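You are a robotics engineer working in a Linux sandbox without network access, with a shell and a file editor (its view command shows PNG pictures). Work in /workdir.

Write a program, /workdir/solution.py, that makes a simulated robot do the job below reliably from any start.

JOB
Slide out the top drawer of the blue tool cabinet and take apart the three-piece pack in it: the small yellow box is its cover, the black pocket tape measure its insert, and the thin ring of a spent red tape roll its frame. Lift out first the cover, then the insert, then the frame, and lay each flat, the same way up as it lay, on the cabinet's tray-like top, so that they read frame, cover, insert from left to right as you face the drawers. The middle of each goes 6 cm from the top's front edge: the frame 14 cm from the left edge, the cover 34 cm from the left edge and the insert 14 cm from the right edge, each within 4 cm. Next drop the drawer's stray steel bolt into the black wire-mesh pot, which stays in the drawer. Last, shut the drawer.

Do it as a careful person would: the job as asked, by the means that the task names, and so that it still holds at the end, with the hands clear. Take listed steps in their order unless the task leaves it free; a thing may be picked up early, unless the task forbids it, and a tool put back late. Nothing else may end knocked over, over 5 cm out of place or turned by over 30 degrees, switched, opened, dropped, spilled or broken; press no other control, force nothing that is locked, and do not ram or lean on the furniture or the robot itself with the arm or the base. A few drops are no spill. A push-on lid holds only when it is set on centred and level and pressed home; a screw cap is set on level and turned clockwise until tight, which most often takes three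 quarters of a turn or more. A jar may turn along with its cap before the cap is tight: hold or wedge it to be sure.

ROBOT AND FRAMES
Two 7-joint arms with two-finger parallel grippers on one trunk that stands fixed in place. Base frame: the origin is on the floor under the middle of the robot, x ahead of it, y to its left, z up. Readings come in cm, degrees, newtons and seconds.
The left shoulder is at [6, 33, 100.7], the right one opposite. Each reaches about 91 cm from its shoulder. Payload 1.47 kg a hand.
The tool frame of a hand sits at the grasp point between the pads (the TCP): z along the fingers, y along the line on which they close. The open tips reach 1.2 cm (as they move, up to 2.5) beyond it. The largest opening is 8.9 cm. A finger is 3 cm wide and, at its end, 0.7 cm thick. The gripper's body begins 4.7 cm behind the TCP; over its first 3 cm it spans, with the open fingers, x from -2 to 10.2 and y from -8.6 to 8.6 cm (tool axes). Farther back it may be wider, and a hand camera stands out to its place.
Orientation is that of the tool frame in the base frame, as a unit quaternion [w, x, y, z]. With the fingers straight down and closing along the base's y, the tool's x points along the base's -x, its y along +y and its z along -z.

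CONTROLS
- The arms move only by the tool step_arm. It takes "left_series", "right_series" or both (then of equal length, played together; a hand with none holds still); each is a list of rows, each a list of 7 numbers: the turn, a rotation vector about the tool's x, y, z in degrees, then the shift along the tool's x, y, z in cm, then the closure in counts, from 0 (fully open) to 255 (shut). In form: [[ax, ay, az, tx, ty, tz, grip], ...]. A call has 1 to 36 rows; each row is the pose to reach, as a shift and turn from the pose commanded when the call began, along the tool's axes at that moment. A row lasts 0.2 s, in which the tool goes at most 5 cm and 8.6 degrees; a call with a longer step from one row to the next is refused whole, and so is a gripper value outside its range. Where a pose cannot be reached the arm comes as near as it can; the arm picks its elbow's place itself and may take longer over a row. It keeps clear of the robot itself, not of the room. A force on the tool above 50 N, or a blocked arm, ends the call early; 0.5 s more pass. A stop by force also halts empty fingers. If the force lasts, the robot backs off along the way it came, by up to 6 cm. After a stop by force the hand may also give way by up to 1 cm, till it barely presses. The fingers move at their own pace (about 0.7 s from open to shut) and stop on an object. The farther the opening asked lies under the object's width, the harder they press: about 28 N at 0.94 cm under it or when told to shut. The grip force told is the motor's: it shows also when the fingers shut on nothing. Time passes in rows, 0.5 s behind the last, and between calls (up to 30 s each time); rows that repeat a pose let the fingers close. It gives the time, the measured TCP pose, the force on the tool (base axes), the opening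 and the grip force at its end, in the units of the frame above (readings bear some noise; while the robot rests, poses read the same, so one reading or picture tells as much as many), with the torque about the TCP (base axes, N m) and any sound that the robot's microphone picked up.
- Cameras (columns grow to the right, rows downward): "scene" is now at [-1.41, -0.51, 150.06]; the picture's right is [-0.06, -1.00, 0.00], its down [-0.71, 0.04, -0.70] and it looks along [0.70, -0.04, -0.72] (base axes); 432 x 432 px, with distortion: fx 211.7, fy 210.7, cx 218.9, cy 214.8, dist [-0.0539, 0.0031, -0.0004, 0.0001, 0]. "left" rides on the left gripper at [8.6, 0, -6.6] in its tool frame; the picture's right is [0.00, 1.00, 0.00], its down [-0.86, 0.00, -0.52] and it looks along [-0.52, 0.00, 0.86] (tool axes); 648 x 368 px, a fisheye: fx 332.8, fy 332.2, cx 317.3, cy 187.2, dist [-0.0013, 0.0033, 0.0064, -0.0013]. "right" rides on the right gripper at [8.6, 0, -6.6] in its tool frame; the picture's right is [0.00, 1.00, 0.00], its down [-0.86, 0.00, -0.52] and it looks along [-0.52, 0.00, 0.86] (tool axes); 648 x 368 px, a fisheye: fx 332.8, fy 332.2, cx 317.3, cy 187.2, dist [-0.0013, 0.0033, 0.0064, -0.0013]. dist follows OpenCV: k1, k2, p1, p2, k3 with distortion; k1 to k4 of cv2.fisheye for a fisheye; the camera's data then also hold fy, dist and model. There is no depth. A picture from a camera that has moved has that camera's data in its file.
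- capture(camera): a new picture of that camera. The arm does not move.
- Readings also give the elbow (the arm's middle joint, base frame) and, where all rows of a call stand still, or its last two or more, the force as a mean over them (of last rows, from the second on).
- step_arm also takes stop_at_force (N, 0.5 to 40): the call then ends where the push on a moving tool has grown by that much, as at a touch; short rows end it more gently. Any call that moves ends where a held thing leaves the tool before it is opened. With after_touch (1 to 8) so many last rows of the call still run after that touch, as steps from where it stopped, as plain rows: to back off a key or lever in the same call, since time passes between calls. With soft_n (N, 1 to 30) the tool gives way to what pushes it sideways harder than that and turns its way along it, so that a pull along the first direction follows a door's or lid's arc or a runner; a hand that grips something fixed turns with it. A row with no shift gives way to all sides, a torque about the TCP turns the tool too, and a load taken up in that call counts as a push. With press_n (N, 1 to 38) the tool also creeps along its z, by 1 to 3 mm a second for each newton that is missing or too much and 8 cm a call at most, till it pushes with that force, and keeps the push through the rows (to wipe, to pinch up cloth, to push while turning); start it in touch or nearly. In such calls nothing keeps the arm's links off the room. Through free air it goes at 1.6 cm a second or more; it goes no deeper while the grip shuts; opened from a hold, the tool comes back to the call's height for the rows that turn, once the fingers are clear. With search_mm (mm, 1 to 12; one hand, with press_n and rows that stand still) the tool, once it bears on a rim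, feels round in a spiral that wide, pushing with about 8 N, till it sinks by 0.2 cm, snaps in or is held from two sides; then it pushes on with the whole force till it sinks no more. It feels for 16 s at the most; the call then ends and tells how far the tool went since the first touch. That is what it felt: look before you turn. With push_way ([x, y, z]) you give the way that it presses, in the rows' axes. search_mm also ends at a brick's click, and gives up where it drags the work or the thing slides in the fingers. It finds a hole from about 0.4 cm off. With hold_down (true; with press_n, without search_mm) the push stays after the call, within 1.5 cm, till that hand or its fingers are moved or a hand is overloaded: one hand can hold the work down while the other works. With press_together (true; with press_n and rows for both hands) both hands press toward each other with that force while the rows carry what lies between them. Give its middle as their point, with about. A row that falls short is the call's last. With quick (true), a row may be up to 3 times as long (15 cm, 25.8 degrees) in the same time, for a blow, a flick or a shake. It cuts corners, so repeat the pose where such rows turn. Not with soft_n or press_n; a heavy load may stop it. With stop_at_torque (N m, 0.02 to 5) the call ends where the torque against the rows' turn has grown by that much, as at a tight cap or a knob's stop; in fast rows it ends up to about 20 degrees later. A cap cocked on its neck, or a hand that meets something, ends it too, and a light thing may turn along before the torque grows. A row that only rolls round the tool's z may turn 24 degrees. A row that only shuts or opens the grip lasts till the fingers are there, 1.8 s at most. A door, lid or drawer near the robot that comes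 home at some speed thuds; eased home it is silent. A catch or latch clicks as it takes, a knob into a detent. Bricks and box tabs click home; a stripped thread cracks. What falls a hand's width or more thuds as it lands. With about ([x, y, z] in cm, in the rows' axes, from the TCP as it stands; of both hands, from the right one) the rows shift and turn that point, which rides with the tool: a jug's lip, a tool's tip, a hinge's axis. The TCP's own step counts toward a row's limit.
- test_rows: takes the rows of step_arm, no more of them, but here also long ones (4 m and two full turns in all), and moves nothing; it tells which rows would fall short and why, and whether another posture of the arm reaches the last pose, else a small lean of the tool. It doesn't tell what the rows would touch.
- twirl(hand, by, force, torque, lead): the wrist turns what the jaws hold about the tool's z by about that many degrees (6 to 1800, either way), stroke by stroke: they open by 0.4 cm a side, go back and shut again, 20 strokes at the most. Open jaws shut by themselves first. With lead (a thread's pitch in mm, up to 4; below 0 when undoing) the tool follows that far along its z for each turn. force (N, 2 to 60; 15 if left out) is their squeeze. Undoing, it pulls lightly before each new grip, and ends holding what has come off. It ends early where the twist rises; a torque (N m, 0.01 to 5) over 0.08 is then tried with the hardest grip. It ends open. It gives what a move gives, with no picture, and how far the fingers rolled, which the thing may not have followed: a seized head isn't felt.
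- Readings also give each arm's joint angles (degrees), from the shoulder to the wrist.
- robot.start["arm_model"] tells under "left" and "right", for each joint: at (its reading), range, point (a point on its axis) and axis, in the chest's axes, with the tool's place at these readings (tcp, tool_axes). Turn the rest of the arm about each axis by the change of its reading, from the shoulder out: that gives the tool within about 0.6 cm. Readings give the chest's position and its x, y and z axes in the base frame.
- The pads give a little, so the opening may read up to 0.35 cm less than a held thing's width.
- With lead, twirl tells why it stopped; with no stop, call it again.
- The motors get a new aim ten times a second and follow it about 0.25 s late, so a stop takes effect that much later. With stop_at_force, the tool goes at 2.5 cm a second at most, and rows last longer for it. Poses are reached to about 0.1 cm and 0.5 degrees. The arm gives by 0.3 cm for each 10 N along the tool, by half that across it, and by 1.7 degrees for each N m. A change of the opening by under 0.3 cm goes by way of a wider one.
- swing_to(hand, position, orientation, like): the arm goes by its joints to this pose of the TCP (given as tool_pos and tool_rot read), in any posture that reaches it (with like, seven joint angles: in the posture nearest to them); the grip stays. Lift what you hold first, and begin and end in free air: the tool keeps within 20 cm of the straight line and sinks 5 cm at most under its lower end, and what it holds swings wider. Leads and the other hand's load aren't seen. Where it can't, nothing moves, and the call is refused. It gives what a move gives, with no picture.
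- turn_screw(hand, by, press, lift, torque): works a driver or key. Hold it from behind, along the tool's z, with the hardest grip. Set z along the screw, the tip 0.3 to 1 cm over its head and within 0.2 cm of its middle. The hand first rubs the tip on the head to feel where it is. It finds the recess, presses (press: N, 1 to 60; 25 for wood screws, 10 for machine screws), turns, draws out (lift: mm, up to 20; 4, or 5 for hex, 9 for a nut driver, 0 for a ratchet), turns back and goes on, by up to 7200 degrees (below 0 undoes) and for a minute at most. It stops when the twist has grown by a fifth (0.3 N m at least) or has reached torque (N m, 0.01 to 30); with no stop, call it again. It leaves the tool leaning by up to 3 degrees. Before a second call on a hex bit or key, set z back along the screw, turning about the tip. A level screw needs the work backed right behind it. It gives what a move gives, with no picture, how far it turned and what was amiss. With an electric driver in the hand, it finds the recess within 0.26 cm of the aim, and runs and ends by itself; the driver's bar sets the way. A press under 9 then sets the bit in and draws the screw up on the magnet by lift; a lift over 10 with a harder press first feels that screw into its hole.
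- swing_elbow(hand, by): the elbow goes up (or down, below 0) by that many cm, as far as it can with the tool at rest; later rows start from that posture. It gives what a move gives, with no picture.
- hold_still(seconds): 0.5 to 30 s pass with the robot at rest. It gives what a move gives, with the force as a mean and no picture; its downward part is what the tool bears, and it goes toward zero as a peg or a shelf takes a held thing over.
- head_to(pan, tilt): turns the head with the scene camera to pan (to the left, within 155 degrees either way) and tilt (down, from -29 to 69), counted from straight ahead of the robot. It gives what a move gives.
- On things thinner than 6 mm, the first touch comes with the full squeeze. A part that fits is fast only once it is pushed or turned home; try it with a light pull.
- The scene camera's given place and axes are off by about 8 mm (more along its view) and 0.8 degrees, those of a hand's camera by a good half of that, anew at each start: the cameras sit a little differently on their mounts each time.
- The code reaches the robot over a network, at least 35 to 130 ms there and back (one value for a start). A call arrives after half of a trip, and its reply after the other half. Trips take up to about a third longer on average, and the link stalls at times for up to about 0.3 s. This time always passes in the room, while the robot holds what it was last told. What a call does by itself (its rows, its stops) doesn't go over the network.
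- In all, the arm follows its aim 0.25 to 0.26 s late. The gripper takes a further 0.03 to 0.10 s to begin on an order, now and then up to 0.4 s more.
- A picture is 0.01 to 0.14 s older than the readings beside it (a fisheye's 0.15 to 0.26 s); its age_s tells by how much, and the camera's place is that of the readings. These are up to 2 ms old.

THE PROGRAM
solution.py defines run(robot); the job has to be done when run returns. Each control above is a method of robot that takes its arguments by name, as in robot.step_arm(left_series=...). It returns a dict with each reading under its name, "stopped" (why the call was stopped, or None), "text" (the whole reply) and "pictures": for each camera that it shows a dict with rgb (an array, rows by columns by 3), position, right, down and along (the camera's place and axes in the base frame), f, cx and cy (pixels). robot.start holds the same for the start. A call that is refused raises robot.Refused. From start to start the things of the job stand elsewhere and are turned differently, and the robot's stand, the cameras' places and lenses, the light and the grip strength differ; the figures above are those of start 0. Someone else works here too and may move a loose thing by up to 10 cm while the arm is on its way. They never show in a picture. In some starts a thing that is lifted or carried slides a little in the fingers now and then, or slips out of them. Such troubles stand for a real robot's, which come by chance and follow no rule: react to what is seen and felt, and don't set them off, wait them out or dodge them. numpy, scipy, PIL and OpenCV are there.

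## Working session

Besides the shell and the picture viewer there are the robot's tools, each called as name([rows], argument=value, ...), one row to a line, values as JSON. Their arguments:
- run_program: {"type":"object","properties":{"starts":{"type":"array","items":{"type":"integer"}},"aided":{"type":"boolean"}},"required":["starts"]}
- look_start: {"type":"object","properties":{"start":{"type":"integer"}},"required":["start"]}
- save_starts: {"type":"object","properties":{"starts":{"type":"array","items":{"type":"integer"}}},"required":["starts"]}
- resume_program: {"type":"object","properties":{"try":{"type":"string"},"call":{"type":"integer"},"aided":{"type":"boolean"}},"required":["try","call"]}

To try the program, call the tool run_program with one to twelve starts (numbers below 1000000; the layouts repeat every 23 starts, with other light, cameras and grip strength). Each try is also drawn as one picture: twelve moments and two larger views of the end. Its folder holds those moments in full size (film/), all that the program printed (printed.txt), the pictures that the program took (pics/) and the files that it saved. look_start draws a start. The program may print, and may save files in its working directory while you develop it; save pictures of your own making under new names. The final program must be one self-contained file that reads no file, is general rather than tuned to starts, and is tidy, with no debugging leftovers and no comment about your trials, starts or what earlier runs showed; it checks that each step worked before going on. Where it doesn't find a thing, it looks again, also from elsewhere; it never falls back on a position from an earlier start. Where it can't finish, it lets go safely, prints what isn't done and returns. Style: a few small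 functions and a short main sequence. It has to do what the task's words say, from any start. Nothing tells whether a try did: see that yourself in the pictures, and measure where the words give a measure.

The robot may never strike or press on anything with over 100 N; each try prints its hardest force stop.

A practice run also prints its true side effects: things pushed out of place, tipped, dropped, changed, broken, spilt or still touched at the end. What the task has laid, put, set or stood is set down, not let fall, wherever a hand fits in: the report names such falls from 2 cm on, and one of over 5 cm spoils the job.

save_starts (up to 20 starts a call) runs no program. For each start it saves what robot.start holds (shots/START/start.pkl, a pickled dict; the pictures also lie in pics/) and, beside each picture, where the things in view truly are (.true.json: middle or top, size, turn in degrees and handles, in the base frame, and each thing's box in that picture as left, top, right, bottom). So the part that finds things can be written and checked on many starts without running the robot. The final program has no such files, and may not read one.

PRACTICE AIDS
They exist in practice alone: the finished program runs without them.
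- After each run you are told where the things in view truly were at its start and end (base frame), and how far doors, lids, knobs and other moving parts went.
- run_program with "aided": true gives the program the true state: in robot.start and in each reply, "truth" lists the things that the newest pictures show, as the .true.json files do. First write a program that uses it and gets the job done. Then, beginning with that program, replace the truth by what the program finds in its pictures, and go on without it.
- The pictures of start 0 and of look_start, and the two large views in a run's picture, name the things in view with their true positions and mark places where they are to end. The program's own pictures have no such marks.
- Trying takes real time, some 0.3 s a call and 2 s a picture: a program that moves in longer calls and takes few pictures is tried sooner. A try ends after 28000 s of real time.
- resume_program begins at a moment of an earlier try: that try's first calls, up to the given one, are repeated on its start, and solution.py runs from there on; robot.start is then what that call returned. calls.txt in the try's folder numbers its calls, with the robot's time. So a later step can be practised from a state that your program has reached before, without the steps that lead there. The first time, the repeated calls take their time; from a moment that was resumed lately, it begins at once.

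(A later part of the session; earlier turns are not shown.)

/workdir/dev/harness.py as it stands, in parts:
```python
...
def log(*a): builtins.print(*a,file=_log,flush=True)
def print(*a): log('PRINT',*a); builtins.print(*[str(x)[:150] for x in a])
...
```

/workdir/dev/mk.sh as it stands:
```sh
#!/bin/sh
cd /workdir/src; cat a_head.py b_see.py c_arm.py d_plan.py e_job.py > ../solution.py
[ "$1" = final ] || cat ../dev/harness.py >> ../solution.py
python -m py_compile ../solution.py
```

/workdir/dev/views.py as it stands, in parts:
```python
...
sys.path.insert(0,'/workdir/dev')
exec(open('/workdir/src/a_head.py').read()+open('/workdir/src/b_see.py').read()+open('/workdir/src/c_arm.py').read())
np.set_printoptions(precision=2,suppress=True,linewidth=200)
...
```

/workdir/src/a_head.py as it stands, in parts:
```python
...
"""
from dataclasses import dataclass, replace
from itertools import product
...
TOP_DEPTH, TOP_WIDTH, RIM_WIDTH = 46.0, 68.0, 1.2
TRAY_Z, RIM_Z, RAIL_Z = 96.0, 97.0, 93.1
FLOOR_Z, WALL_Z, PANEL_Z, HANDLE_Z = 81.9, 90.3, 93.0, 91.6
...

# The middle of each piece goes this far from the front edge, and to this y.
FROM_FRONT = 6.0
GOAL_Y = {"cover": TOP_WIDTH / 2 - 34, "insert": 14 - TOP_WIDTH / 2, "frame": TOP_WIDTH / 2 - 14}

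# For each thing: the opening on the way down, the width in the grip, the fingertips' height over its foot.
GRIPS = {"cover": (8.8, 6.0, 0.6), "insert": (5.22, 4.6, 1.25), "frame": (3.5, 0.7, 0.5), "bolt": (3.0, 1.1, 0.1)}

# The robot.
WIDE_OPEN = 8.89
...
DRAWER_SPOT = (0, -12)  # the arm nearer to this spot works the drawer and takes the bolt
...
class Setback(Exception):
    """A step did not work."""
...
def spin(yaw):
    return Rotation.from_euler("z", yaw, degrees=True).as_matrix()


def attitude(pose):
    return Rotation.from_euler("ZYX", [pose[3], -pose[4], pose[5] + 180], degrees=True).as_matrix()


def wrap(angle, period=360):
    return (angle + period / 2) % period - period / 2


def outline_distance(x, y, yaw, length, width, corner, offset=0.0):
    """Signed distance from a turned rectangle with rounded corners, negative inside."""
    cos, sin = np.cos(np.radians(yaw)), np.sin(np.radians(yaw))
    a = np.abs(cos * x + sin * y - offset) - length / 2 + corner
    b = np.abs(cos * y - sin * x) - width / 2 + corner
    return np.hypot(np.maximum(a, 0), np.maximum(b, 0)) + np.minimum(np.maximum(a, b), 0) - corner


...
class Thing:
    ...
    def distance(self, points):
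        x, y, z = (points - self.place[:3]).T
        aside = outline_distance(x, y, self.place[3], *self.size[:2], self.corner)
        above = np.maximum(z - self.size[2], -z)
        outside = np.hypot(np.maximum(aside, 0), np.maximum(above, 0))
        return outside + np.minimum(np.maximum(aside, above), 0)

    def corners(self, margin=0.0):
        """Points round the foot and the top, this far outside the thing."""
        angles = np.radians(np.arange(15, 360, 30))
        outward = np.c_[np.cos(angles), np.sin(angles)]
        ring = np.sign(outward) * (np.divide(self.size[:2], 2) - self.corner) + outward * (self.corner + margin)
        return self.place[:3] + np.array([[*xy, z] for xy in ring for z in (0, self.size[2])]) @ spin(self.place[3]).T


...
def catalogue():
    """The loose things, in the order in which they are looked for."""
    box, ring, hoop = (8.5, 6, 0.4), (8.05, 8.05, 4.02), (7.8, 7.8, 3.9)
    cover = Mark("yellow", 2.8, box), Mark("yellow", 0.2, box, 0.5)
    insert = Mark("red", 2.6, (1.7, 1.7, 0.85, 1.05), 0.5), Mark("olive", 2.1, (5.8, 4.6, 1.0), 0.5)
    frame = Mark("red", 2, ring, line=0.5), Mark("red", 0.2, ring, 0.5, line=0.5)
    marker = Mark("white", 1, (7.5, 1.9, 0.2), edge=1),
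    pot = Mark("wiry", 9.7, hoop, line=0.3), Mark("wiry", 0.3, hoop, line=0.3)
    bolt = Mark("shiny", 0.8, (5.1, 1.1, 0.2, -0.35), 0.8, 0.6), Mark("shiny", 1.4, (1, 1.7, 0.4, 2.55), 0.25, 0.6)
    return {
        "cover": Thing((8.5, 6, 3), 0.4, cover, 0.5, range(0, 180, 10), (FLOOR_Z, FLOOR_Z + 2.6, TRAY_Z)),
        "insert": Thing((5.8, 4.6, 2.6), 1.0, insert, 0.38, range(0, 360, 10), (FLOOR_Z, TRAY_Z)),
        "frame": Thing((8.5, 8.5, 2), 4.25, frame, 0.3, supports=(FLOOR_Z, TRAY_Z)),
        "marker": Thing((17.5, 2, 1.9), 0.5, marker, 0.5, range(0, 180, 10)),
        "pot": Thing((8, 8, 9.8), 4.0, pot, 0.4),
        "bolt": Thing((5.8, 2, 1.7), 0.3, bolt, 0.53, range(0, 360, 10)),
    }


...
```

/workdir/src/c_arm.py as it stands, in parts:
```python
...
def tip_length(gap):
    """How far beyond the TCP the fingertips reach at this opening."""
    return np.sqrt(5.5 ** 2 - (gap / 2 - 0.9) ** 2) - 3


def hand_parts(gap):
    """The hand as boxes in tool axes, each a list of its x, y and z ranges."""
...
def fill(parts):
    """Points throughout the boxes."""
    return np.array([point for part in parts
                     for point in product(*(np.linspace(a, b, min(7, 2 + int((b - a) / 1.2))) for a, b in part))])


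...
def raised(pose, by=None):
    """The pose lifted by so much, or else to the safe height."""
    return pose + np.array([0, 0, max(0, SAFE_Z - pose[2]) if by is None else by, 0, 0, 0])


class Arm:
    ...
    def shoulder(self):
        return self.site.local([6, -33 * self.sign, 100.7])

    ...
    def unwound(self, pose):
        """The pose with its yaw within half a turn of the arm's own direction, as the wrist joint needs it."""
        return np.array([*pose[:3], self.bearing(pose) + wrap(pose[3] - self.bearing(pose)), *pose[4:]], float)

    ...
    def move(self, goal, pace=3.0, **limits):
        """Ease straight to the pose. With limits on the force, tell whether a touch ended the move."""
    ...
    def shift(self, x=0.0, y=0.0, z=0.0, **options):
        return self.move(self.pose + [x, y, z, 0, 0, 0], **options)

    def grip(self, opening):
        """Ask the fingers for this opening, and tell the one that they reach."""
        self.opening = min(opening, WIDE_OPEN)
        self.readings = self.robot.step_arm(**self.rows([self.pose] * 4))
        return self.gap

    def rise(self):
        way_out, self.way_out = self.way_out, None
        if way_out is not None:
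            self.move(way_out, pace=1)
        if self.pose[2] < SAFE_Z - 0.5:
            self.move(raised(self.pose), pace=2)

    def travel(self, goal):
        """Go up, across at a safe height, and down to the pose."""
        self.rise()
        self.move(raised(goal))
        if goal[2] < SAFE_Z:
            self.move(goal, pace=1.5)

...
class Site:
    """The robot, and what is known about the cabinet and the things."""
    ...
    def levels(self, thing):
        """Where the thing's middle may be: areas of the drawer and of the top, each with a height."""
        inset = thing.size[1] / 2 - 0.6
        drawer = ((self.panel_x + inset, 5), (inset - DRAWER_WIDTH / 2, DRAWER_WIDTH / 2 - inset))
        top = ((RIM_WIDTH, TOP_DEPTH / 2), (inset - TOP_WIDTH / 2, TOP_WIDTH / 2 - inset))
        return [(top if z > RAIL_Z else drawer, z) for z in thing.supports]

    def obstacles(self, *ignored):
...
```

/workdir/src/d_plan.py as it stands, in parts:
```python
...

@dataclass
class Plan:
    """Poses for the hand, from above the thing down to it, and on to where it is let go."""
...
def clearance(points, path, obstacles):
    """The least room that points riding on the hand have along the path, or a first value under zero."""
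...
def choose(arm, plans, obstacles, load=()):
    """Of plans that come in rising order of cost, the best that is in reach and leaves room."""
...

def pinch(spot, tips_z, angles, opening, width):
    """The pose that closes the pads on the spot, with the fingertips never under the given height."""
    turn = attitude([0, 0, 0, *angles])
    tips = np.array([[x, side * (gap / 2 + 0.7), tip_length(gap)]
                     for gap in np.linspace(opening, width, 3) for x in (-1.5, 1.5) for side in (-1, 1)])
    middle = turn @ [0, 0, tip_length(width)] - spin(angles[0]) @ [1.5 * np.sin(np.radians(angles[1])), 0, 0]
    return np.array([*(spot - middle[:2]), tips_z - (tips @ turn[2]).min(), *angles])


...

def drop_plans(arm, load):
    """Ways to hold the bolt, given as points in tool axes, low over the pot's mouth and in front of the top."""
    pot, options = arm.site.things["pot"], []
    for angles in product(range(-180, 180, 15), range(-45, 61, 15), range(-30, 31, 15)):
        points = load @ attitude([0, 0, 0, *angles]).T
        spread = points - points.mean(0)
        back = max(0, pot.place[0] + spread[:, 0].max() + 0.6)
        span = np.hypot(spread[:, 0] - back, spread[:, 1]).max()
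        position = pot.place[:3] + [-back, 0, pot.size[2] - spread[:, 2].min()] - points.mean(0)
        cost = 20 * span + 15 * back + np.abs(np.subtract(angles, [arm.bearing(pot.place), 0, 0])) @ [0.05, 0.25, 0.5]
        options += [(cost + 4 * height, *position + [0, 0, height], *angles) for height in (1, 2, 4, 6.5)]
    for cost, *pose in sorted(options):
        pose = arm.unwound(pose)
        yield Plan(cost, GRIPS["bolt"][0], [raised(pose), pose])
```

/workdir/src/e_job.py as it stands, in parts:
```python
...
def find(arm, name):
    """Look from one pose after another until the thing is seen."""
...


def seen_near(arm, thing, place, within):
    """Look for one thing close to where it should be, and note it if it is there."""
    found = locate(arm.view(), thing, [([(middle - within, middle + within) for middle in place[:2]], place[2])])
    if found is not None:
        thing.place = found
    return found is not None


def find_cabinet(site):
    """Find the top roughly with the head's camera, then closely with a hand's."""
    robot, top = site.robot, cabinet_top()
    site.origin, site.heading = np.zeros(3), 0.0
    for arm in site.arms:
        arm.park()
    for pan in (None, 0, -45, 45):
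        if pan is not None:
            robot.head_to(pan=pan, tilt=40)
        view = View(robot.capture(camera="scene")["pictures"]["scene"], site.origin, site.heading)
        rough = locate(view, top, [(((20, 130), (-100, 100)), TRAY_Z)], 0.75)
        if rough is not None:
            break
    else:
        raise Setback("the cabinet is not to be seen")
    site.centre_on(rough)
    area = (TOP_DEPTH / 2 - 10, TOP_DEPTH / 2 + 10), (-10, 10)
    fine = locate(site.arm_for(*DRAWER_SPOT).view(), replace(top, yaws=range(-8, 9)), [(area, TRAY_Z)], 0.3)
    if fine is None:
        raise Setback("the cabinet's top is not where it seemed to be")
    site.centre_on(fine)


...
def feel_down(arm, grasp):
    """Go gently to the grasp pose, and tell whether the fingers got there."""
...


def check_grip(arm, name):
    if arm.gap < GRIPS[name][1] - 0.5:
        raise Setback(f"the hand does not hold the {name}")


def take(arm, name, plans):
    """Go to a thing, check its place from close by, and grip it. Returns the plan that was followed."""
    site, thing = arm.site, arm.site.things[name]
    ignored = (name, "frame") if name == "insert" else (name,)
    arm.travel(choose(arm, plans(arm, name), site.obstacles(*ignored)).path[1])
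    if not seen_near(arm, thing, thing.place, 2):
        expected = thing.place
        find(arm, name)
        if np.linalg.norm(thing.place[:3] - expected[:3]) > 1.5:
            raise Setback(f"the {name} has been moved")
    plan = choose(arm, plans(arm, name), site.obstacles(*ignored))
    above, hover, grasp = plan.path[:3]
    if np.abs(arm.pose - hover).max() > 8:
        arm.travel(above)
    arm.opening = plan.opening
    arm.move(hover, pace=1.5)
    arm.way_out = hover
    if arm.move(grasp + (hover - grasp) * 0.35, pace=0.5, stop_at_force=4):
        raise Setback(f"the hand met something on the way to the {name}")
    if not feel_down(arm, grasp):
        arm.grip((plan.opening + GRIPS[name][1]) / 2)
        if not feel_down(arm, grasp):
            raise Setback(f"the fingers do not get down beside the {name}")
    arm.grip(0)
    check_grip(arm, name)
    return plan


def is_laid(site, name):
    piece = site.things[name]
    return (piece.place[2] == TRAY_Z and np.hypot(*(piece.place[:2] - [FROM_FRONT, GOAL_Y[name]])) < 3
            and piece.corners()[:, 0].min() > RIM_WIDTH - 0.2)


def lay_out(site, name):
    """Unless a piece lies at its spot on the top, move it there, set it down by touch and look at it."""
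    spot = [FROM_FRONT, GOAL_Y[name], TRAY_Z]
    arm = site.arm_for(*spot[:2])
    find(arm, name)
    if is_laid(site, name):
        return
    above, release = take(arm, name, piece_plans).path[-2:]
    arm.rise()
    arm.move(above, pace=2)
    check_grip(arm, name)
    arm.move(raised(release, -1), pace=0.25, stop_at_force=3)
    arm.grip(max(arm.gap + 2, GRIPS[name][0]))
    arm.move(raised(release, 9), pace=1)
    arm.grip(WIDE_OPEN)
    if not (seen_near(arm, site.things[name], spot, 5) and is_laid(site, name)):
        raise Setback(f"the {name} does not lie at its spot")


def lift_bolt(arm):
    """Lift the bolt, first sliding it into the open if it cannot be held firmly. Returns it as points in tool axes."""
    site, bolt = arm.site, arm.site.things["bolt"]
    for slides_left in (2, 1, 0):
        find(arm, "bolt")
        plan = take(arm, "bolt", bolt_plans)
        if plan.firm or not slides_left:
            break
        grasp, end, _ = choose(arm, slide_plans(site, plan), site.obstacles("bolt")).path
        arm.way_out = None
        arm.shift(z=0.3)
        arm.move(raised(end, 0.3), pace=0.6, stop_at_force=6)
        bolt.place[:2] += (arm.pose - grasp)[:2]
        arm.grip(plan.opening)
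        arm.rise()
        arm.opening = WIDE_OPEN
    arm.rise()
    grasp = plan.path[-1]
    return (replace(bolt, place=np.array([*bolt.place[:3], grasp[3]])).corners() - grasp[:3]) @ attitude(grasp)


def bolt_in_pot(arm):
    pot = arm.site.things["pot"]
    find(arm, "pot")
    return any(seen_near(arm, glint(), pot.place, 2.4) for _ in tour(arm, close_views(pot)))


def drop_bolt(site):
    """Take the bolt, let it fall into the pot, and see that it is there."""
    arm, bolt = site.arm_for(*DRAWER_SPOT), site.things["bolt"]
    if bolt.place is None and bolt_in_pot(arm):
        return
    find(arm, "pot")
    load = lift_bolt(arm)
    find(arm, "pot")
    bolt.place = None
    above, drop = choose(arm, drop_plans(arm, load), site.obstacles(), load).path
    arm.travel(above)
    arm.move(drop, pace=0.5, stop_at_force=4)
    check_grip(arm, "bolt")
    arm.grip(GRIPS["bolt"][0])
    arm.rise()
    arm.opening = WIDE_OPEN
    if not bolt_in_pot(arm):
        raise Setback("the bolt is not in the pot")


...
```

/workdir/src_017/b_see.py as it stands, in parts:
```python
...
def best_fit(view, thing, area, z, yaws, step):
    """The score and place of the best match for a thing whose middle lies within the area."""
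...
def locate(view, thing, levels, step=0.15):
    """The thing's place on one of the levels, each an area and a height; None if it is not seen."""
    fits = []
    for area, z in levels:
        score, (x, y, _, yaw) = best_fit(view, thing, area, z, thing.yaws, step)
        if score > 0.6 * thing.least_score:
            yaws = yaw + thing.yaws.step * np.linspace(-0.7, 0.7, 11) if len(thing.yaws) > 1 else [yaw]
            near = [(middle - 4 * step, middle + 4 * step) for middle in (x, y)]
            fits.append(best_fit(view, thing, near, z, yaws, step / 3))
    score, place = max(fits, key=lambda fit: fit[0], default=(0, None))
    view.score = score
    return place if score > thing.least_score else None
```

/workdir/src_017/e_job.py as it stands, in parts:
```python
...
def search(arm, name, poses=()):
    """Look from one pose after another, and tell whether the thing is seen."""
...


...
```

```bash
cd /workdir; python - <<'E'
def sub(f,a,b):
    s=open('src/'+f).read(); assert s.count(a)==1,(f,a,s.count(a)); open('src/'+f,'w').write(s.replace(a,b))
s=open('src/a_head.py').read()
i,j=s.index('# For each thing: the opening'),s.index('# The robot.')
s=s[:i]+'''# How each thing is held: the opening on the way down, the width in the grip, the fingertips' height
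# over its foot, and how far along it the pads may be from its middle.
Grip = namedtuple("Grip", "opening width tips slack")
GRIPS = {"cover": Grip(8.8, 6.0, 0.6, 2.0), "insert": Grip(5.22, 4.6, 1.25, 0.0),
         "frame": Grip(3.5, 0.7, 0.5, 0.0), "bolt": Grip(3.0, 1.1, 0.1, 1.4)}

'''+s[j:]
s=s.replace("from dataclasses","from collections import namedtuple\nfrom dataclasses")
s=s.replace("(FLOOR_Z, FLOOR_Z + 2.6, TRAY_Z)","(FLOOR_Z, PACK_Z, TRAY_Z)")
s=s.replace("\n\n# The middle of each piece goes","\nPACK_Z = FLOOR_Z + 2.6  # the cover rests at this height, on the insert\n\n# The middle of each piece goes")
s=s.replace('''def outline_distance(''','''def around(place, reach):
    """The x and y ranges of a square area."""
    return [(middle - reach, middle + reach) for middle in place[:2]]


def outline_distance(''')
open('src/a_head.py','w').write(s)
sub('b_see.py','''            near = [(middle - 4 * step, middle + 4 * step) for middle in (x, y)]
            fits.append(best_fit(view, thing, near, z, yaws, step / 3))''','''            fits.append(best_fit(view, thing, around((x, y), 4 * step), z, yaws, step / 3))''')
sub('c_arm.py','''        return [(top if z > RAIL_Z else drawer, z) for z in thing.supports]''','''        insert = self.things["insert"].place
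        areas = {FLOOR_Z: drawer, PACK_Z: drawer if insert is None else around(insert, 4), TRAY_Z: top}
        return [(areas[z], z) for z in thing.supports]''')
s=open('src/d_plan.py').read()
i,j=s.index('def pinch('),s.index('def drop_plans')
s=s[:i]+'''def holds(name, thing):
    """How the pads fit a thing: each way's yaw, its skew, and its offset from the middle along and across.

    The ring is pinched by its wall, the others across their width, the bolt also askew or end to end.
    """
    if name == "frame":
        radius = (thing.size[1] - GRIPS[name].width) / 2 + 0.15
        return [(yaw, 0, 0, side * radius) for yaw in range(-180, 180, 15) for side in (-1, 1)]
    skews = (*range(-45, 46, 15), 90) if name == "bolt" else (0,)
    return [(wrap(thing.place[3] + half_turn + skew), skew, along, 0) for half_turn in (0, 180) for skew in skews
            for along in np.unique(GRIPS[name].slack * np.linspace(-1, 1, 5))]


def pinch(arm, name, hold, pitch, roll=0):
    """The opening and the pose that close the pads on a hold, with the fingertips never too low."""
    thing, grip, (yaw, skew, along, across) = arm.site.things[name], GRIPS[name], hold
    opening = grip.opening + 5 * abs(np.sin(np.radians(skew)))
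    width = thing.size[0] if skew == 90 else grip.width
    turn = attitude([0, 0, 0, yaw, pitch, roll])
    tips = np.array([[x, side * (gap / 2 + 0.7), tip_length(gap)]
                     for gap in np.linspace(opening, width, 3) for x in (-1.5, 1.5) for side in (-1, 1)])
    low_side = 1.5 * np.sin(np.radians(pitch))
    x, y, _ = thing.place[:3] + spin(yaw) @ [along + low_side, across, 0] - turn @ [0, 0, tip_length(width)]
    return opening, arm.unwound([x, y, thing.place[2] + grip.tips - (tips @ turn[2]).min(), yaw, pitch, roll])


def pinch_plans(arm, name, extra_cost=0):
    """Ways to pinch a thing in the drawer. All but a square grip on the bolt only serve to slide it."""
    options = []
    for hold, pitch, roll in product(holds(name, arm.site.things[name]), range(-60, 61, 10), range(-16, 17, 8)):
        _, skew, along, _ = hold
        firm = name == "bolt" and abs(skew) <= 15 and abs(pitch) <= 10 and abs(along) < 1 and roll == 0
        cost = np.abs([skew, pitch, roll, along]) @ [0.4, 1, 3, 15] + 30 * (not firm) + 60 * bool(skew and roll)
        options.append((cost, firm, hold, pitch, roll))
    for cost, firm, *details in sorted(options):
        opening, grasp = pinch(arm, name, *details)
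        hover = grasp - [*(8 * attitude(grasp)[:, 2]), 0, 0, 0]
        yield Plan(extra_cost + cost, opening, [raised(hover), hover, grasp], firm)


def slide_plans(site, name, pinched):
    """Ways to go on from a plan that pinched a thing, sliding it over the drawer's floor to a more open spot."""
    thing, grasp = site.things[name], pinched.path[-1]
    (xs, ys), _ = site.levels(thing)[0]
    spots = np.array(list(product(np.arange(*xs, 2), np.arange(*ys, 2), [FLOOR_Z])))
    room = np.min([other.distance(spots + [0, 0, z]) for other in site.obstacles(name) for z in (1, 12)], 0)
    shifts = spots[:, :2] - thing.place[:2]
    costs = np.linalg.norm(shifts, axis=1) - 4 * np.minimum(room, 10 + thing.size[1] / 2)
    for i in np.argsort(costs):
        end = grasp + [*shifts[i], 0, 0, 0, 0]
        yield Plan(costs[i], pinched.opening, [grasp, end, raised(end)])


def goal_place(name, thing, yaw):
    """Where a piece is laid: at its spot, but far enough in to lie clear of the rim."""
    overhang = -replace(thing, place=np.array([0, 0, 0, yaw])).corners()[:, 0].min()
    return np.array([max(FROM_FRONT, RIM_WIDTH + overhang + 1.7), GOAL_Y[name], TRAY_Z, yaw])


def piece_plans(arm, name):
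    """Ways to lift a piece straight up and lay it down level; failing those, ways to pinch it."""
    piece = arm.site.things[name]
    in_drawer = piece.place[2] < RAIL_Z
    if not in_drawer or piece.corners()[:, 0].max() < -0.7:
        options = [(np.abs([pitch, hold[0], end_yaw, hold[2]]) @ [1, 0.1, 0.2, 10], hold, pitch, end_yaw)
                   for hold, pitch, end_yaw in product(holds(name, piece), range(0, 51, 5), range(-90, 91, 15))]
        for cost, hold, pitch, end_yaw in sorted(options):
            opening, grasp = pinch(arm, name, hold, pitch)
            turn = end_yaw - hold[0]
            position = goal_place(name, piece, piece.place[3] + turn)[:3] + spin(turn) @ (grasp[:3] - piece.place[:3])
            release = arm.unwound([*position, end_yaw, pitch, 0])
            path = [raised(grasp), raised(grasp, 8), grasp, raised(grasp), raised(release), release]
            yield Plan(cost, opening, path)
    if in_drawer:
        yield from pinch_plans(arm, name, extra_cost=120)


'''+s[j:]
s=s.replace('GRIPS["bolt"][0]','GRIPS["bolt"].opening')
open('src/d_plan.py','w').write(s)

s=open('src/e_job.py').read()
s=s.replace('GRIPS["bolt"][0]','GRIPS["bolt"].opening').replace('GRIPS[name][0]','GRIPS[name].opening').replace('GRIPS[name][1]','GRIPS[name].width')
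s=s.replace('[([(middle - within, middle + within) for middle in place[:2]], place[2])]','[(around(place, within), place[2])]')
s=s.replace('''    area = (TOP_DEPTH / 2 - 10, TOP_DEPTH / 2 + 10), (-10, 10)
''','''    area = around((TOP_DEPTH / 2, 0), 10)
''')
i,j=s.index('def take('),s.index('def is_laid')
s=s[:i]+'''def close_in(arm, name, plans):
    """Bring the hand over a thing, check its place from there, and plan anew for that place."""
    site, thing = arm.site, arm.site.things[name]
    ignored = (name, "frame") if name == "insert" else (name,)
    arm.travel(choose(arm, plans(arm, name), site.obstacles(*ignored)).path[1])
    if not seen_near(arm, thing, thing.place, 2):
        expected = thing.place
        find(arm, name)
        if np.linalg.norm(thing.place[:3] - expected[:3]) > 1.5:
            raise Setback(f"the {name} has been moved")
    return choose(arm, plans(arm, name), site.obstacles(*ignored))


def slide_clear(arm, name, pinched):
    """Slide a pinched thing over the drawer's floor into the open."""
    grasp, end, _ = choose(arm, slide_plans(arm.site, name, pinched), arm.site.obstacles(name)).path
    arm.way_out = None
    arm.shift(z=0.3)
    arm.move(raised(end, 0.3), pace=0.6, stop_at_force=6)
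    arm.site.things[name].place[:2] += (arm.pose - grasp)[:2]


def take(arm, name, plans):
    """Grip a thing and lift it. Returns the plan that was followed."""
    plan = close_in(arm, name, plans)
    above, hover, grasp = plan.path[:3]
    if np.abs(arm.pose - hover).max() > 8:
        arm.travel(above)
    arm.opening = plan.opening
    arm.move(hover, pace=1.5)
    arm.way_out = hover
    if arm.move(grasp + (hover - grasp) * 0.35, pace=0.5, stop_at_force=4):
        raise Setback(f"the hand met something on the way to the {name}")
    if not feel_down(arm, grasp):
        arm.grip((plan.opening + GRIPS[name].width) / 2)
        if not feel_down(arm, grasp):
            raise Setback(f"the fingers do not get down beside the {name}")
    arm.grip(0)
    check_grip(arm, name)
    if not plan.firm:
        slide_clear(arm, name, plan)
        raise Setback(f"the {name} had to be slid into the open first")
    arm.rise()
    return plan


'''+s[j:]
s=s.replace('''piece_plans).path[-2:]
    arm.rise()
''','''piece_plans).path[-2:]
''')
i,j=s.index('def lift_bolt('),s.index('def bolt_in_pot')
s=s[:i]+s[j:]
s=s.replace('''    load = lift_bolt(arm)
''','''    find(arm, "bolt")
    grasp = take(arm, "bolt", pinch_plans).path[-1]
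    load = (replace(bolt, place=np.array([*bolt.place[:3], grasp[3]])).corners() - grasp[:3]) @ attitude(grasp)
''')
open('src/e_job.py','w').write(s)
E
dev/mk.sh
cat > dev/fake.py <<'E'
import pickle,numpy as np,time,sys
np.set_printoptions(precision=1,suppress=True,linewidth=200)
ns={}
for f in 'a_head b_see c_arm d_plan e_job'.split(): exec(open(f'/workdir/src/{f}.py').read(),ns)
ns['lens_error']=lambda p:np.zeros(3)
globals().update({k:v for k,v in ns.items() if not k.startswith('__')})
class Fake:
    start=pickle.load(open('/workdir/shots/0/start.pkl','rb'))
    def test_rows(s,**k): return {'text':''}
def make(origin,heading=0,D=37.8,**places):
    s=Site(Fake()); s.origin=np.array([*origin,0.]); s.heading=heading; s.pulled_out=D
    for n,p in places.items(): s.things[n].place=np.array(p,float)
    return s
def near_arm(s,x,y): return min(s.arms,key=lambda a:np.hypot(*(a.shoulder[:2]-[x,y])))
def plan(s,name):
    arm=near_arm(s,*(DRAWER_SPOT if name=='bolt' else (6,GOAL_Y[name]))); t=time.time()
    ob=s.obstacles(*((name,'frame') if name=='insert' else (name,)))
    try: p=choose(arm,(pinch_plans if name=='bolt' else piece_plans)(arm,name),ob)
    except Setback: return None,None,time.time()-t
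    q=None
    if not p.firm:
        try: q=choose(arm,slide_plans(s,name,p),s.obstacles(name))
        except Setback: pass
    p.room=clearance(fill(hand_parts(p.opening)),p.path,ob)
    return p,q,time.time()-t
def show(tag,r):
    p,q,t=r
    print(tag,'NONE' if p is None else f"cost {p.cost:.0f} firm {p.firm} room {p.room:.2f} open {p.opening:.1f} {p.path[2]} "+(f"-> {p.path[-1]}" if p.firm else f"slide {None if q is None else q.path[1][:2]}"),f'{t:.1f}s')
if __name__=='__main__':
    F=81.9; M=(-21,20,F,0)
    for D in (37.5,37.9,38.5):
        show(f'52 D{D}',plan(make((73.8,0),D=D,cover=(-23.2,-.3,84.5,0),pot=(-11.5,2.7,F,0),marker=M,bolt=(-2,-18.7,F,100)),'cover'))
    show('52 ins',plan(make((73.8,0),insert=(-23.2,-.3,F,0),pot=(-11.5,2.7,F,0),marker=M,cover=(7,0,96,0)),'insert'))
    show('52 fra',plan(make((73.8,0),frame=(-23.2,-.3,F,0),pot=(-11.5,2.7,F,0),marker=M,cover=(7,0,96,0)),'frame'))
    show('52 bolt',plan(make((73.8,0),bolt=(-2,-18.7,F,100),pot=(-11.5,2.7,F,0),marker=M,insert=(6,-20,96,0)),'bolt'))
    show('56',plan(make((68.8,5),insert=(-3.1,-13.1,F,200),pot=(-6.6,-25.5,F,0),frame=(-23,0,F,0),cover=(7.2,0,96,0)),'insert'))
    show('67',plan(make((73.8,0),cover=(-.4,1.6,F,8),pot=(-3.3,-11.3,F,0),frame=(-23,0,F,0),insert=(-23,0,F,0)),'cover'))
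    show('53',plan(make((68.8,0),bolt=(-32.5,-22.1,F,112),pot=(-12,-25,F,0)),'bolt'))
    show('55',plan(make((63.8,10),bolt=(-2.1,12,F,83),pot=(-5.3,-6.4,F,0),cover=(7.2,0,96,0),marker=M),'bolt'))
    show('38',plan(make((68.8,5),bolt=(-34.4,-19.4,F,88),pot=(-15.2,-16,F,0)),'bolt'))
E
python dev/fake.py
```

```text
52 D37.5 cost 70 firm True room 0.50 open 8.8 [-21.6  -0.3  87.6  -0.   50.    0. ] -> [ 8.7  0.  99.1  0.  50.   0. ] 2.2s
52 D37.9 cost 70 firm True room 0.90 open 8.8 [-21.6  -0.3  87.6  -0.   50.    0. ] -> [ 8.7  0.  99.1  0.  50.   0. ] 2.0s
52 D38.5 cost 70 firm True room 1.50 open 8.8 [-21.6  -0.3  87.6  -0.   50.    0. ] -> [ 8.7  0.  99.1  0.  50.   0. ] 1.6s
52 ins cost 25 firm True room 2.11 open 5.2 [-23.5  -0.3  85.9  -0.   25.    0. ] -> [  5.7 -20.  100.    0.   25.    0. ] 0.1s
52 fra cost 25 firm True room 1.56 open 3.5 [-23.6   3.8  85.3   0.   25.    0. ] -> [ 6.6 24.1 99.4 -0.  25.   0. ] 1.9s
52 bolt cost 88 firm False room 1.78 open 6.5 [ -2.5 -18.3  84.9 145.  -40.    0. ] slide [-11.9 -17.2] 0.7s
56 cost 214 firm False room 0.58 open 5.2 [ -3.7 -13.   86.2  20.   40.   -8. ] slide [-12.7 -10.2] 1.6s
67 cost 234 firm False room 1.14 open 8.8 [-0.9  1.8 85.1  8.  60.  -8. ] slide [-7.9  6.6] 0.9s
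53 cost 107 firm False room 1.09 open 8.0 [-31.  -21.5  84.5  22.  -20.    0. ] slide [-23.9 -19. ] 2.7s
55 cost 116 firm False room 3.61 open 8.0 [ -2.6  12.1  84.5 173.  -50.    0. ] slide [-7.9 12.5] 1.0s
38 cost 97 firm False room 0.58 open 8.0 [-32.9 -19.5  84.4  -2.  -10.    0. ] slide [-31.9 -19.7] 3.3s
```

```bash
cd /workdir; python - <<'E'
def sub(f,a,b):
    s=open('src/'+f).read(); assert s.count(a)==1,(f,a,s.count(a)); open('src/'+f,'w').write(s.replace(a,b))
s=open('src/d_plan.py').read()
i,j=s.index('def slide_plans('),s.index('def goal_place')
s=s[:i]+'''def shift_plans(site, name, pinched):
    """Ways to bring a pinched thing to a more open spot in the drawer: along the floor, or else over the top."""
    thing, (above, hover, grasp) = site.things[name], pinched.path
    (xs, ys), _ = site.levels(thing)[0]
    spots = np.array(list(product(np.arange(*xs, 2), np.arange(*ys, 2), [FLOOR_Z])))
    room = np.min([other.distance(spots + [0, 0, z]) for other in site.obstacles(name) for z in (1, 12)], 0)
    shifts = spots[:, :2] - thing.place[:2]
    costs = np.linalg.norm(shifts, axis=1) - 4 * np.minimum(room, 10 + thing.size[1] / 2)
    for cost, high, i in sorted((cost + 15 * high, high, i) for i, cost in enumerate(costs) for high in (0, 1)):
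        end = grasp + [*shifts[i], 0, 0, 0, 0]
        way = [hover, above, raised(end)] if high else [raised(grasp, 0.3), raised(end, 0.3)]
        yield Plan(cost, pinched.opening, [grasp, *way, end, raised(end)])


'''+s[j:]
s=s.replace("only serve to slide it","only serve to shift it")
open('src/d_plan.py','w').write(s)
s=open('src/e_job.py').read()
i,j=s.index('def slide_clear('),s.index('def take(')
s=s[:i]+'''def shift_clear(arm, name, pinched):
    """Bring a pinched thing to just over an open spot on the drawer's floor."""
    grasp, *way, _, _ = choose(arm, shift_plans(arm.site, name, pinched), arm.site.obstacles(name)).path
    arm.way_out = None
    for pose in way:
        if arm.move(pose, pace=0.6, stop_at_force=8):
            break
    arm.site.things[name].place[:2] += (arm.pose - grasp)[:2]


'''+s[j:]
s=s.replace("slide_clear(arm, name, plan)","shift_clear(arm, name, plan)").replace("had to be slid into the open first","had to be shifted into the open first")
open('src/e_job.py','w').write(s)
E
sed -i 's/slide_plans/shift_plans/; s/q.path\[1\]\[:2\]/(len(q.path),q.path[-1][:2])/' dev/fake.py; dev/mk.sh; python dev/fake.py | tail -6
cat > dev/t_cov.py <<'E'
from fake import *
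rng=np.random.default_rng(int(sys.argv[1])); F=81.9
L=[((68.8,5),0,37.8,(-8.1,-22.7)),((68.8,5),0,37.8,(-9.2,-14.5)),((63.8,5),0,37.8,(-1.7,-1)),((68.8,5),0,37.8,(-24.6,-21)),((73.8,0),0,37.8,(-11.6,3.2)),((73.8,0),0,37.8,(-3.5,-10.7)),((63.8,10),0,37.8,(-4.9,-6.9)),((48.6,-48.6),-45,30,(-8,-18.9)),((52.1,-52.1),-45,35,(-2.9,-8.1)),((68.8,5),0,37.8,(-15.2,-16))]
for k in range(int(sys.argv[2])):
    o,h,D,pot=L[rng.integers(len(L))]; name=['bolt','bolt','cover','insert','frame'][k%5]
    while 1:
        if name=='bolt': p=np.array([rng.uniform(-D+2,3),rng.uniform(-30,30),F,rng.uniform(0,360)])
        else: p=np.array([rng.uniform(-D+10,2),{'cover':0,'insert':-12,'frame':12}[name]+rng.normal()*5,F,rng.normal()*20])
        s=make(o,h,D,pot=(*pot,F,0),marker=(-D+16,20,F,0),**{name:p})
        if name=='bolt':
            for n in GOAL_Y: s.things[n].place=np.array([7,GOAL_Y[n],96,0.])
        c=s.things[name].corners()
        if min(ob.distance(c).min() for ob in s.obstacles(name))>0: break
    r=plan(s,name)
    if r[0] is None or (not r[0].firm and (r[1] is None or r[0].cost>200 or len(r[1].path)>5)) or r[2]>6: show(f'{name} {o} pot{pot} {p[[0,1,3]]}',r)
    else: print('.' if r[0].firm else 's',end='',flush=True)
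E
cd dev; (python t_cov.py 1 70 > /tmp/c1.txt &  python t_cov.py 2 70 > /tmp/c2.txt; wait); cat /tmp/c1.txt /tmp/c2.txt
```

```text
52 bolt cost 88 firm False room 1.78 open 6.5 [ -2.5 -18.3  84.9 145.  -40.    0. ] slide (5, array([-11.9, -17.2])) 0.9s
56 cost 214 firm False room 0.58 open 5.2 [ -3.7 -13.   86.2  20.   40.   -8. ] slide (5, array([-12.7, -10.2])) 3.7s
67 cost 234 firm False room 1.14 open 8.8 [-0.9  1.8 85.1  8.  60.  -8. ] slide (5, array([-7.9,  6.6])) 1.4s
53 cost 107 firm False room 1.09 open 8.0 [-31.  -21.5  84.5  22.  -20.    0. ] slide (5, array([-23.9, -19. ])) 3.1s
55 cost 116 firm False room 3.61 open 8.0 [ -2.6  12.1  84.5 173.  -50.    0. ] slide (5, array([-7.9, 12.5])) 1.1s
38 cost 97 firm False room 0.58 open 8.0 [-32.9 -19.5  84.4  -2.  -10.    0. ] slide (6, array([-23.9,  -5.7])) 5.1s
s.......insert (73.8, 0) pot(-11.6, 3.2) [-4.7 -1.8 12.9] NONE 0.9s
..scover (52.1, -52.1) pot(-2.9, -8.1) [-1.9  4.6 -0.4] cost 215 firm False room 1.63 open 8.8 [-3.4  4.6 85.  -0.4 50.   0. ] slide (5, array([-6. ,  4.4])) 1.1s
.ss.....bolt (73.8, 0) pot(-11.6, 3.2) [ -7.7   9.2 155.2] NONE 4.7s
...s....ss......insert (68.8, 5) pot(-15.2, -16) [-9.2 -7.5 -4.7] cost 218 firm False room 1.20 open 5.2 [ -9.4  -6.8  86.5  -4.7  20.  -16. ] slide (5, array([-12.3,   0.4])) 1.6s
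.s...sbolt (63.8, 5) pot(-1.7, -1) [  3.  -14.3 305.7] cost 210 firm False room 1.56 open 5.5 [  2.  -14.6  84.8 155.7 -60.  -16. ] slide (5, array([ -6.4, -13.9])) 9.9s
s...s....s......cover (68.8, 5) pot(-8.1, -22.7) [-1.4  2.2 -4.6] cost 215 firm False room 1.08 open 8.8 [-2.9  2.3 85.  -4.6 50.   0. ] slide (5, array([-8.8,  2.5])) 2.9s
s..bolt (73.8, 0) pot(-11.6, 3.2) [-32.6  25.6 224. ] NONE 9.2s
sinsert (68.8, 5) pot(-15.2, -16) [ -9.  -20.9  12.5] NONE 1.3s
s.....sbolt (73.8, 0) pot(-3.5, -10.7) [-12.8  21.7 157.7] cost 78 firm False room 1.03 open 6.5 [-13.2  21.5  84.9  22.7  30.    0. ] slide (6, array([-11.9,   8.2])) 4.6s
sinsert (73.8, 0) pot(-11.6, 3.2) [-7.2 -7.2 -4.7] cost 228 firm False room 1.09 open 5.2 [-7.6 -7.8 86.5 -4.7 30.  16. ] slide (5, array([-12.5, -14.9])) 1.4s
....insert (63.8, 10) pot(-4.9, -6.9) [  0.9 -16.4  35.3] NONE 0.1s
.s..sframe (68.8, 5) pot(-15.2, -16) [ -4.8  21.4 -20.9] cost 150 firm False room 1.54 open 3.5 [  -8.3   23.4   84.9 -120.     0.     0. ] slide (6, array([-17.7,   5.7])) 0.6s
bolt (68.8, 5) pot(-8.1, -22.7) [ -9.9  24.2 312.1] cost 106 firm False room 1.60 open 8.0 [-10.6  23.5  84.6  42.1  30.    0. ] slide (6, array([-12.2,   7.7])) 2.0s
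s...ss...bolt (73.8, 0) pot(-3.5, -10.7) [-31.2  28.1 339.8] NONE 6.4s
..insert (63.8, 10) pot(-4.9, -6.9) [ -9.1 -13.6   5.3] cost 194 firm False room 0.31 open 5.2 [ -9.4 -13.9  86.2   5.3  20.    8. ] slide (5, array([-18.3, -16.6])) 8.4s
.ss.insert (68.8, 5) pot(-8.1, -22.7) [-12.4 -16.4  20.9] NONE 1.2s
sss..s.bolt (73.8, 0) pot(-11.6, 3.2) [ -4.8   6.9 101.9] NONE 7.1s
cover (68.8, 5) pot(-9.2, -14.5) [ 1.2 -9.9 -6.3] NONE 0.9s
insert (68.8, 5) pot(-15.2, -16) [  0.7 -10.1   5.6] NONE 0.2s
frame (48.6, -48.6) pot(-8, -18.9) [ 1.2 23.5 14.5] cost 190 firm False room 0.59 open 3.5 [ -0.5  19.8  85.3 165.  -40.    0. ] slide (6, array([-12. ,   3.9])) 7.7s
........ss.bolt (68.8, 5) pot(-8.1, -22.7) [  0.9 -23.5 154.7] NONE 9.1s
....bolt (52.1, -52.1) pot(-2.9, -8.1) [ -0.   25.2 173.6] cost 192 firm False room 0.35 open 6.5 [-1.4 24.5 84.9 38.6 50.  -8. ] slide (5, array([-5.9, 23.8])) 12.9s
.insert (68.8, 5) pot(-15.2, -16) [ -6.3 -14.7  -0.9] NONE 1.1s
.
```

```bash
cd /workdir; python - <<'E'
def sub(f,a,b):
    s=open('src/'+f).read(); assert s.count(a)==1,(f,a,s.count(a)); open('src/'+f,'w').write(s.replace(a,b))
sub('d_plan.py','''(*range(-45, 46, 15), 90) if name == "bolt" else (0,)''','''(0,) if name == "cover" else (*range(-45, 46, 15), 90)''')
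sub('d_plan.py','the others across their width, the bolt also askew or end to end.','the others across their width, the small ones also askew or end to end.')
sub('d_plan.py','opening = grip.opening + 5 * abs(np.sin(np.radians(skew)))','opening = min(grip.opening + 5 * abs(np.sin(np.radians(skew))), WIDE_OPEN)')
sub('d_plan.py','''        options = [(np.abs([pitch, hold[0], end_yaw, hold[2]]) @ [1, 0.1, 0.2, 10], hold, pitch, end_yaw)
                   for hold, pitch, end_yaw in product(holds(name, piece), range(0, 51, 5), range(-90, 91, 15))]
''','''        square = [hold for hold in holds(name, piece) if not hold.skew]
        options = [(np.abs([pitch, hold.yaw, end_yaw, hold.along]) @ [1, 0.1, 0.2, 10], hold, pitch, end_yaw)
                   for hold, pitch, end_yaw in product(square, range(0, 51, 5), range(-90, 91, 15))]
''')
sub('d_plan.py','turn = end_yaw - hold[0]','turn = end_yaw - hold.yaw')
sub('d_plan.py','''@dataclass
class Plan:''','''# How the pads sit on a thing: their yaw, its skew from square, and their offsets from the thing's middle.
Hold = namedtuple("Hold", "yaw skew along across")


@dataclass
class Plan:''')
s=open('src/d_plan.py').read()
i,j=s.index('def holds('),s.index('    if name == "frame":\n        radius')
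s=s[:i]+'''def holds(name, thing):
    """The ring is pinched by its wall, the others across their width, the small ones also askew or end to end."""
'''+s[j:]
s=s.replace("return [(yaw, 0, 0, side","return [Hold(yaw, 0, 0, side").replace('''return [(wrap(thing.place[3] + half_turn + skew), skew, along, 0) for half_turn in (0, 180) for skew in skews
            for along in np.unique(GRIPS[name].slack * np.linspace(-1, 1, 5))]''','''offsets = np.unique(GRIPS[name].slack * np.linspace(-1, 1, 5))
    return [Hold(wrap(thing.place[3] + half_turn + skew), skew, along, 0)
            for half_turn, skew, along in product((0, 180), skews, offsets)]''')
open('src/d_plan.py','w').write(s)
E
dev/mk.sh; cd dev; (python t_cov.py 1 70 > /tmp/c1.txt &  python t_cov.py 2 70 > /tmp/c2.txt; wait); cat /tmp/c1.txt /tmp/c2.txt | grep -c NONE;  cat /tmp/c1.txt /tmp/c2.txt | grep NONE
cat > mover.py <<'E'
import re,glob,sys,numpy as np
for f in sorted(glob.glob(f'/workdir/runs/{sys.argv[1]}_*/log.txt')):
    last={}
    for l in open(f):
        if ' VIEW ' in l:
            D=re.search(r' D([\d.-]+)',l); 
            for n,v in re.findall(r'(cov|ins|fra|bol|pot|mar)\[([^\]]*)\]',l):
                p=np.array(list(map(float,v.split(','))))
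                if n in last and np.hypot(*(p[:2]-last[n][:2]))>1.5 and (n in('pot','mar') or not handled.get(n)) : print(f.split('/')[-2],l.split()[2],n,last[n],p)
                last[n]=p
            handled={}
        elif ' grip ' in l: handled=dict(cov=1,ins=1,fra=1,bol=1)
        elif 'gap 0.9' in l or 'gap 1.0' in l: handled['bol']=1
E
python mover.py '01[78]'
```

```text
9
s.......insert (73.8, 0) pot(-11.6, 3.2) [-4.7 -1.8 12.9] NONE 2.7s
.ss.....bolt (73.8, 0) pot(-11.6, 3.2) [ -7.7   9.2 155.2] NONE 6.9s
s..bolt (73.8, 0) pot(-11.6, 3.2) [-32.6  25.6 224. ] NONE 7.7s
ss....insert (63.8, 10) pot(-4.9, -6.9) [  0.9 -16.4  35.3] NONE 2.1s
...ss...bolt (73.8, 0) pot(-3.5, -10.7) [-31.2  28.1 339.8] NONE 6.4s
..s.ss.ssss..s.bolt (73.8, 0) pot(-11.6, 3.2) [ -4.8   6.9 101.9] NONE 6.0s
cover (68.8, 5) pot(-9.2, -14.5) [ 1.2 -9.9 -6.3] NONE 0.6s
........ss.bolt (68.8, 5) pot(-8.1, -22.7) [  0.9 -23.5 154.7] NONE 9.4s
.insert (68.8, 5) pot(-15.2, -16) [ -6.3 -14.7  -0.9] NONE 2.8s
017_start38 15 bol [-32.7 -12.   81.9 114.1   0. ] [-34.5 -19.4  81.4  92.1  60. ]
```

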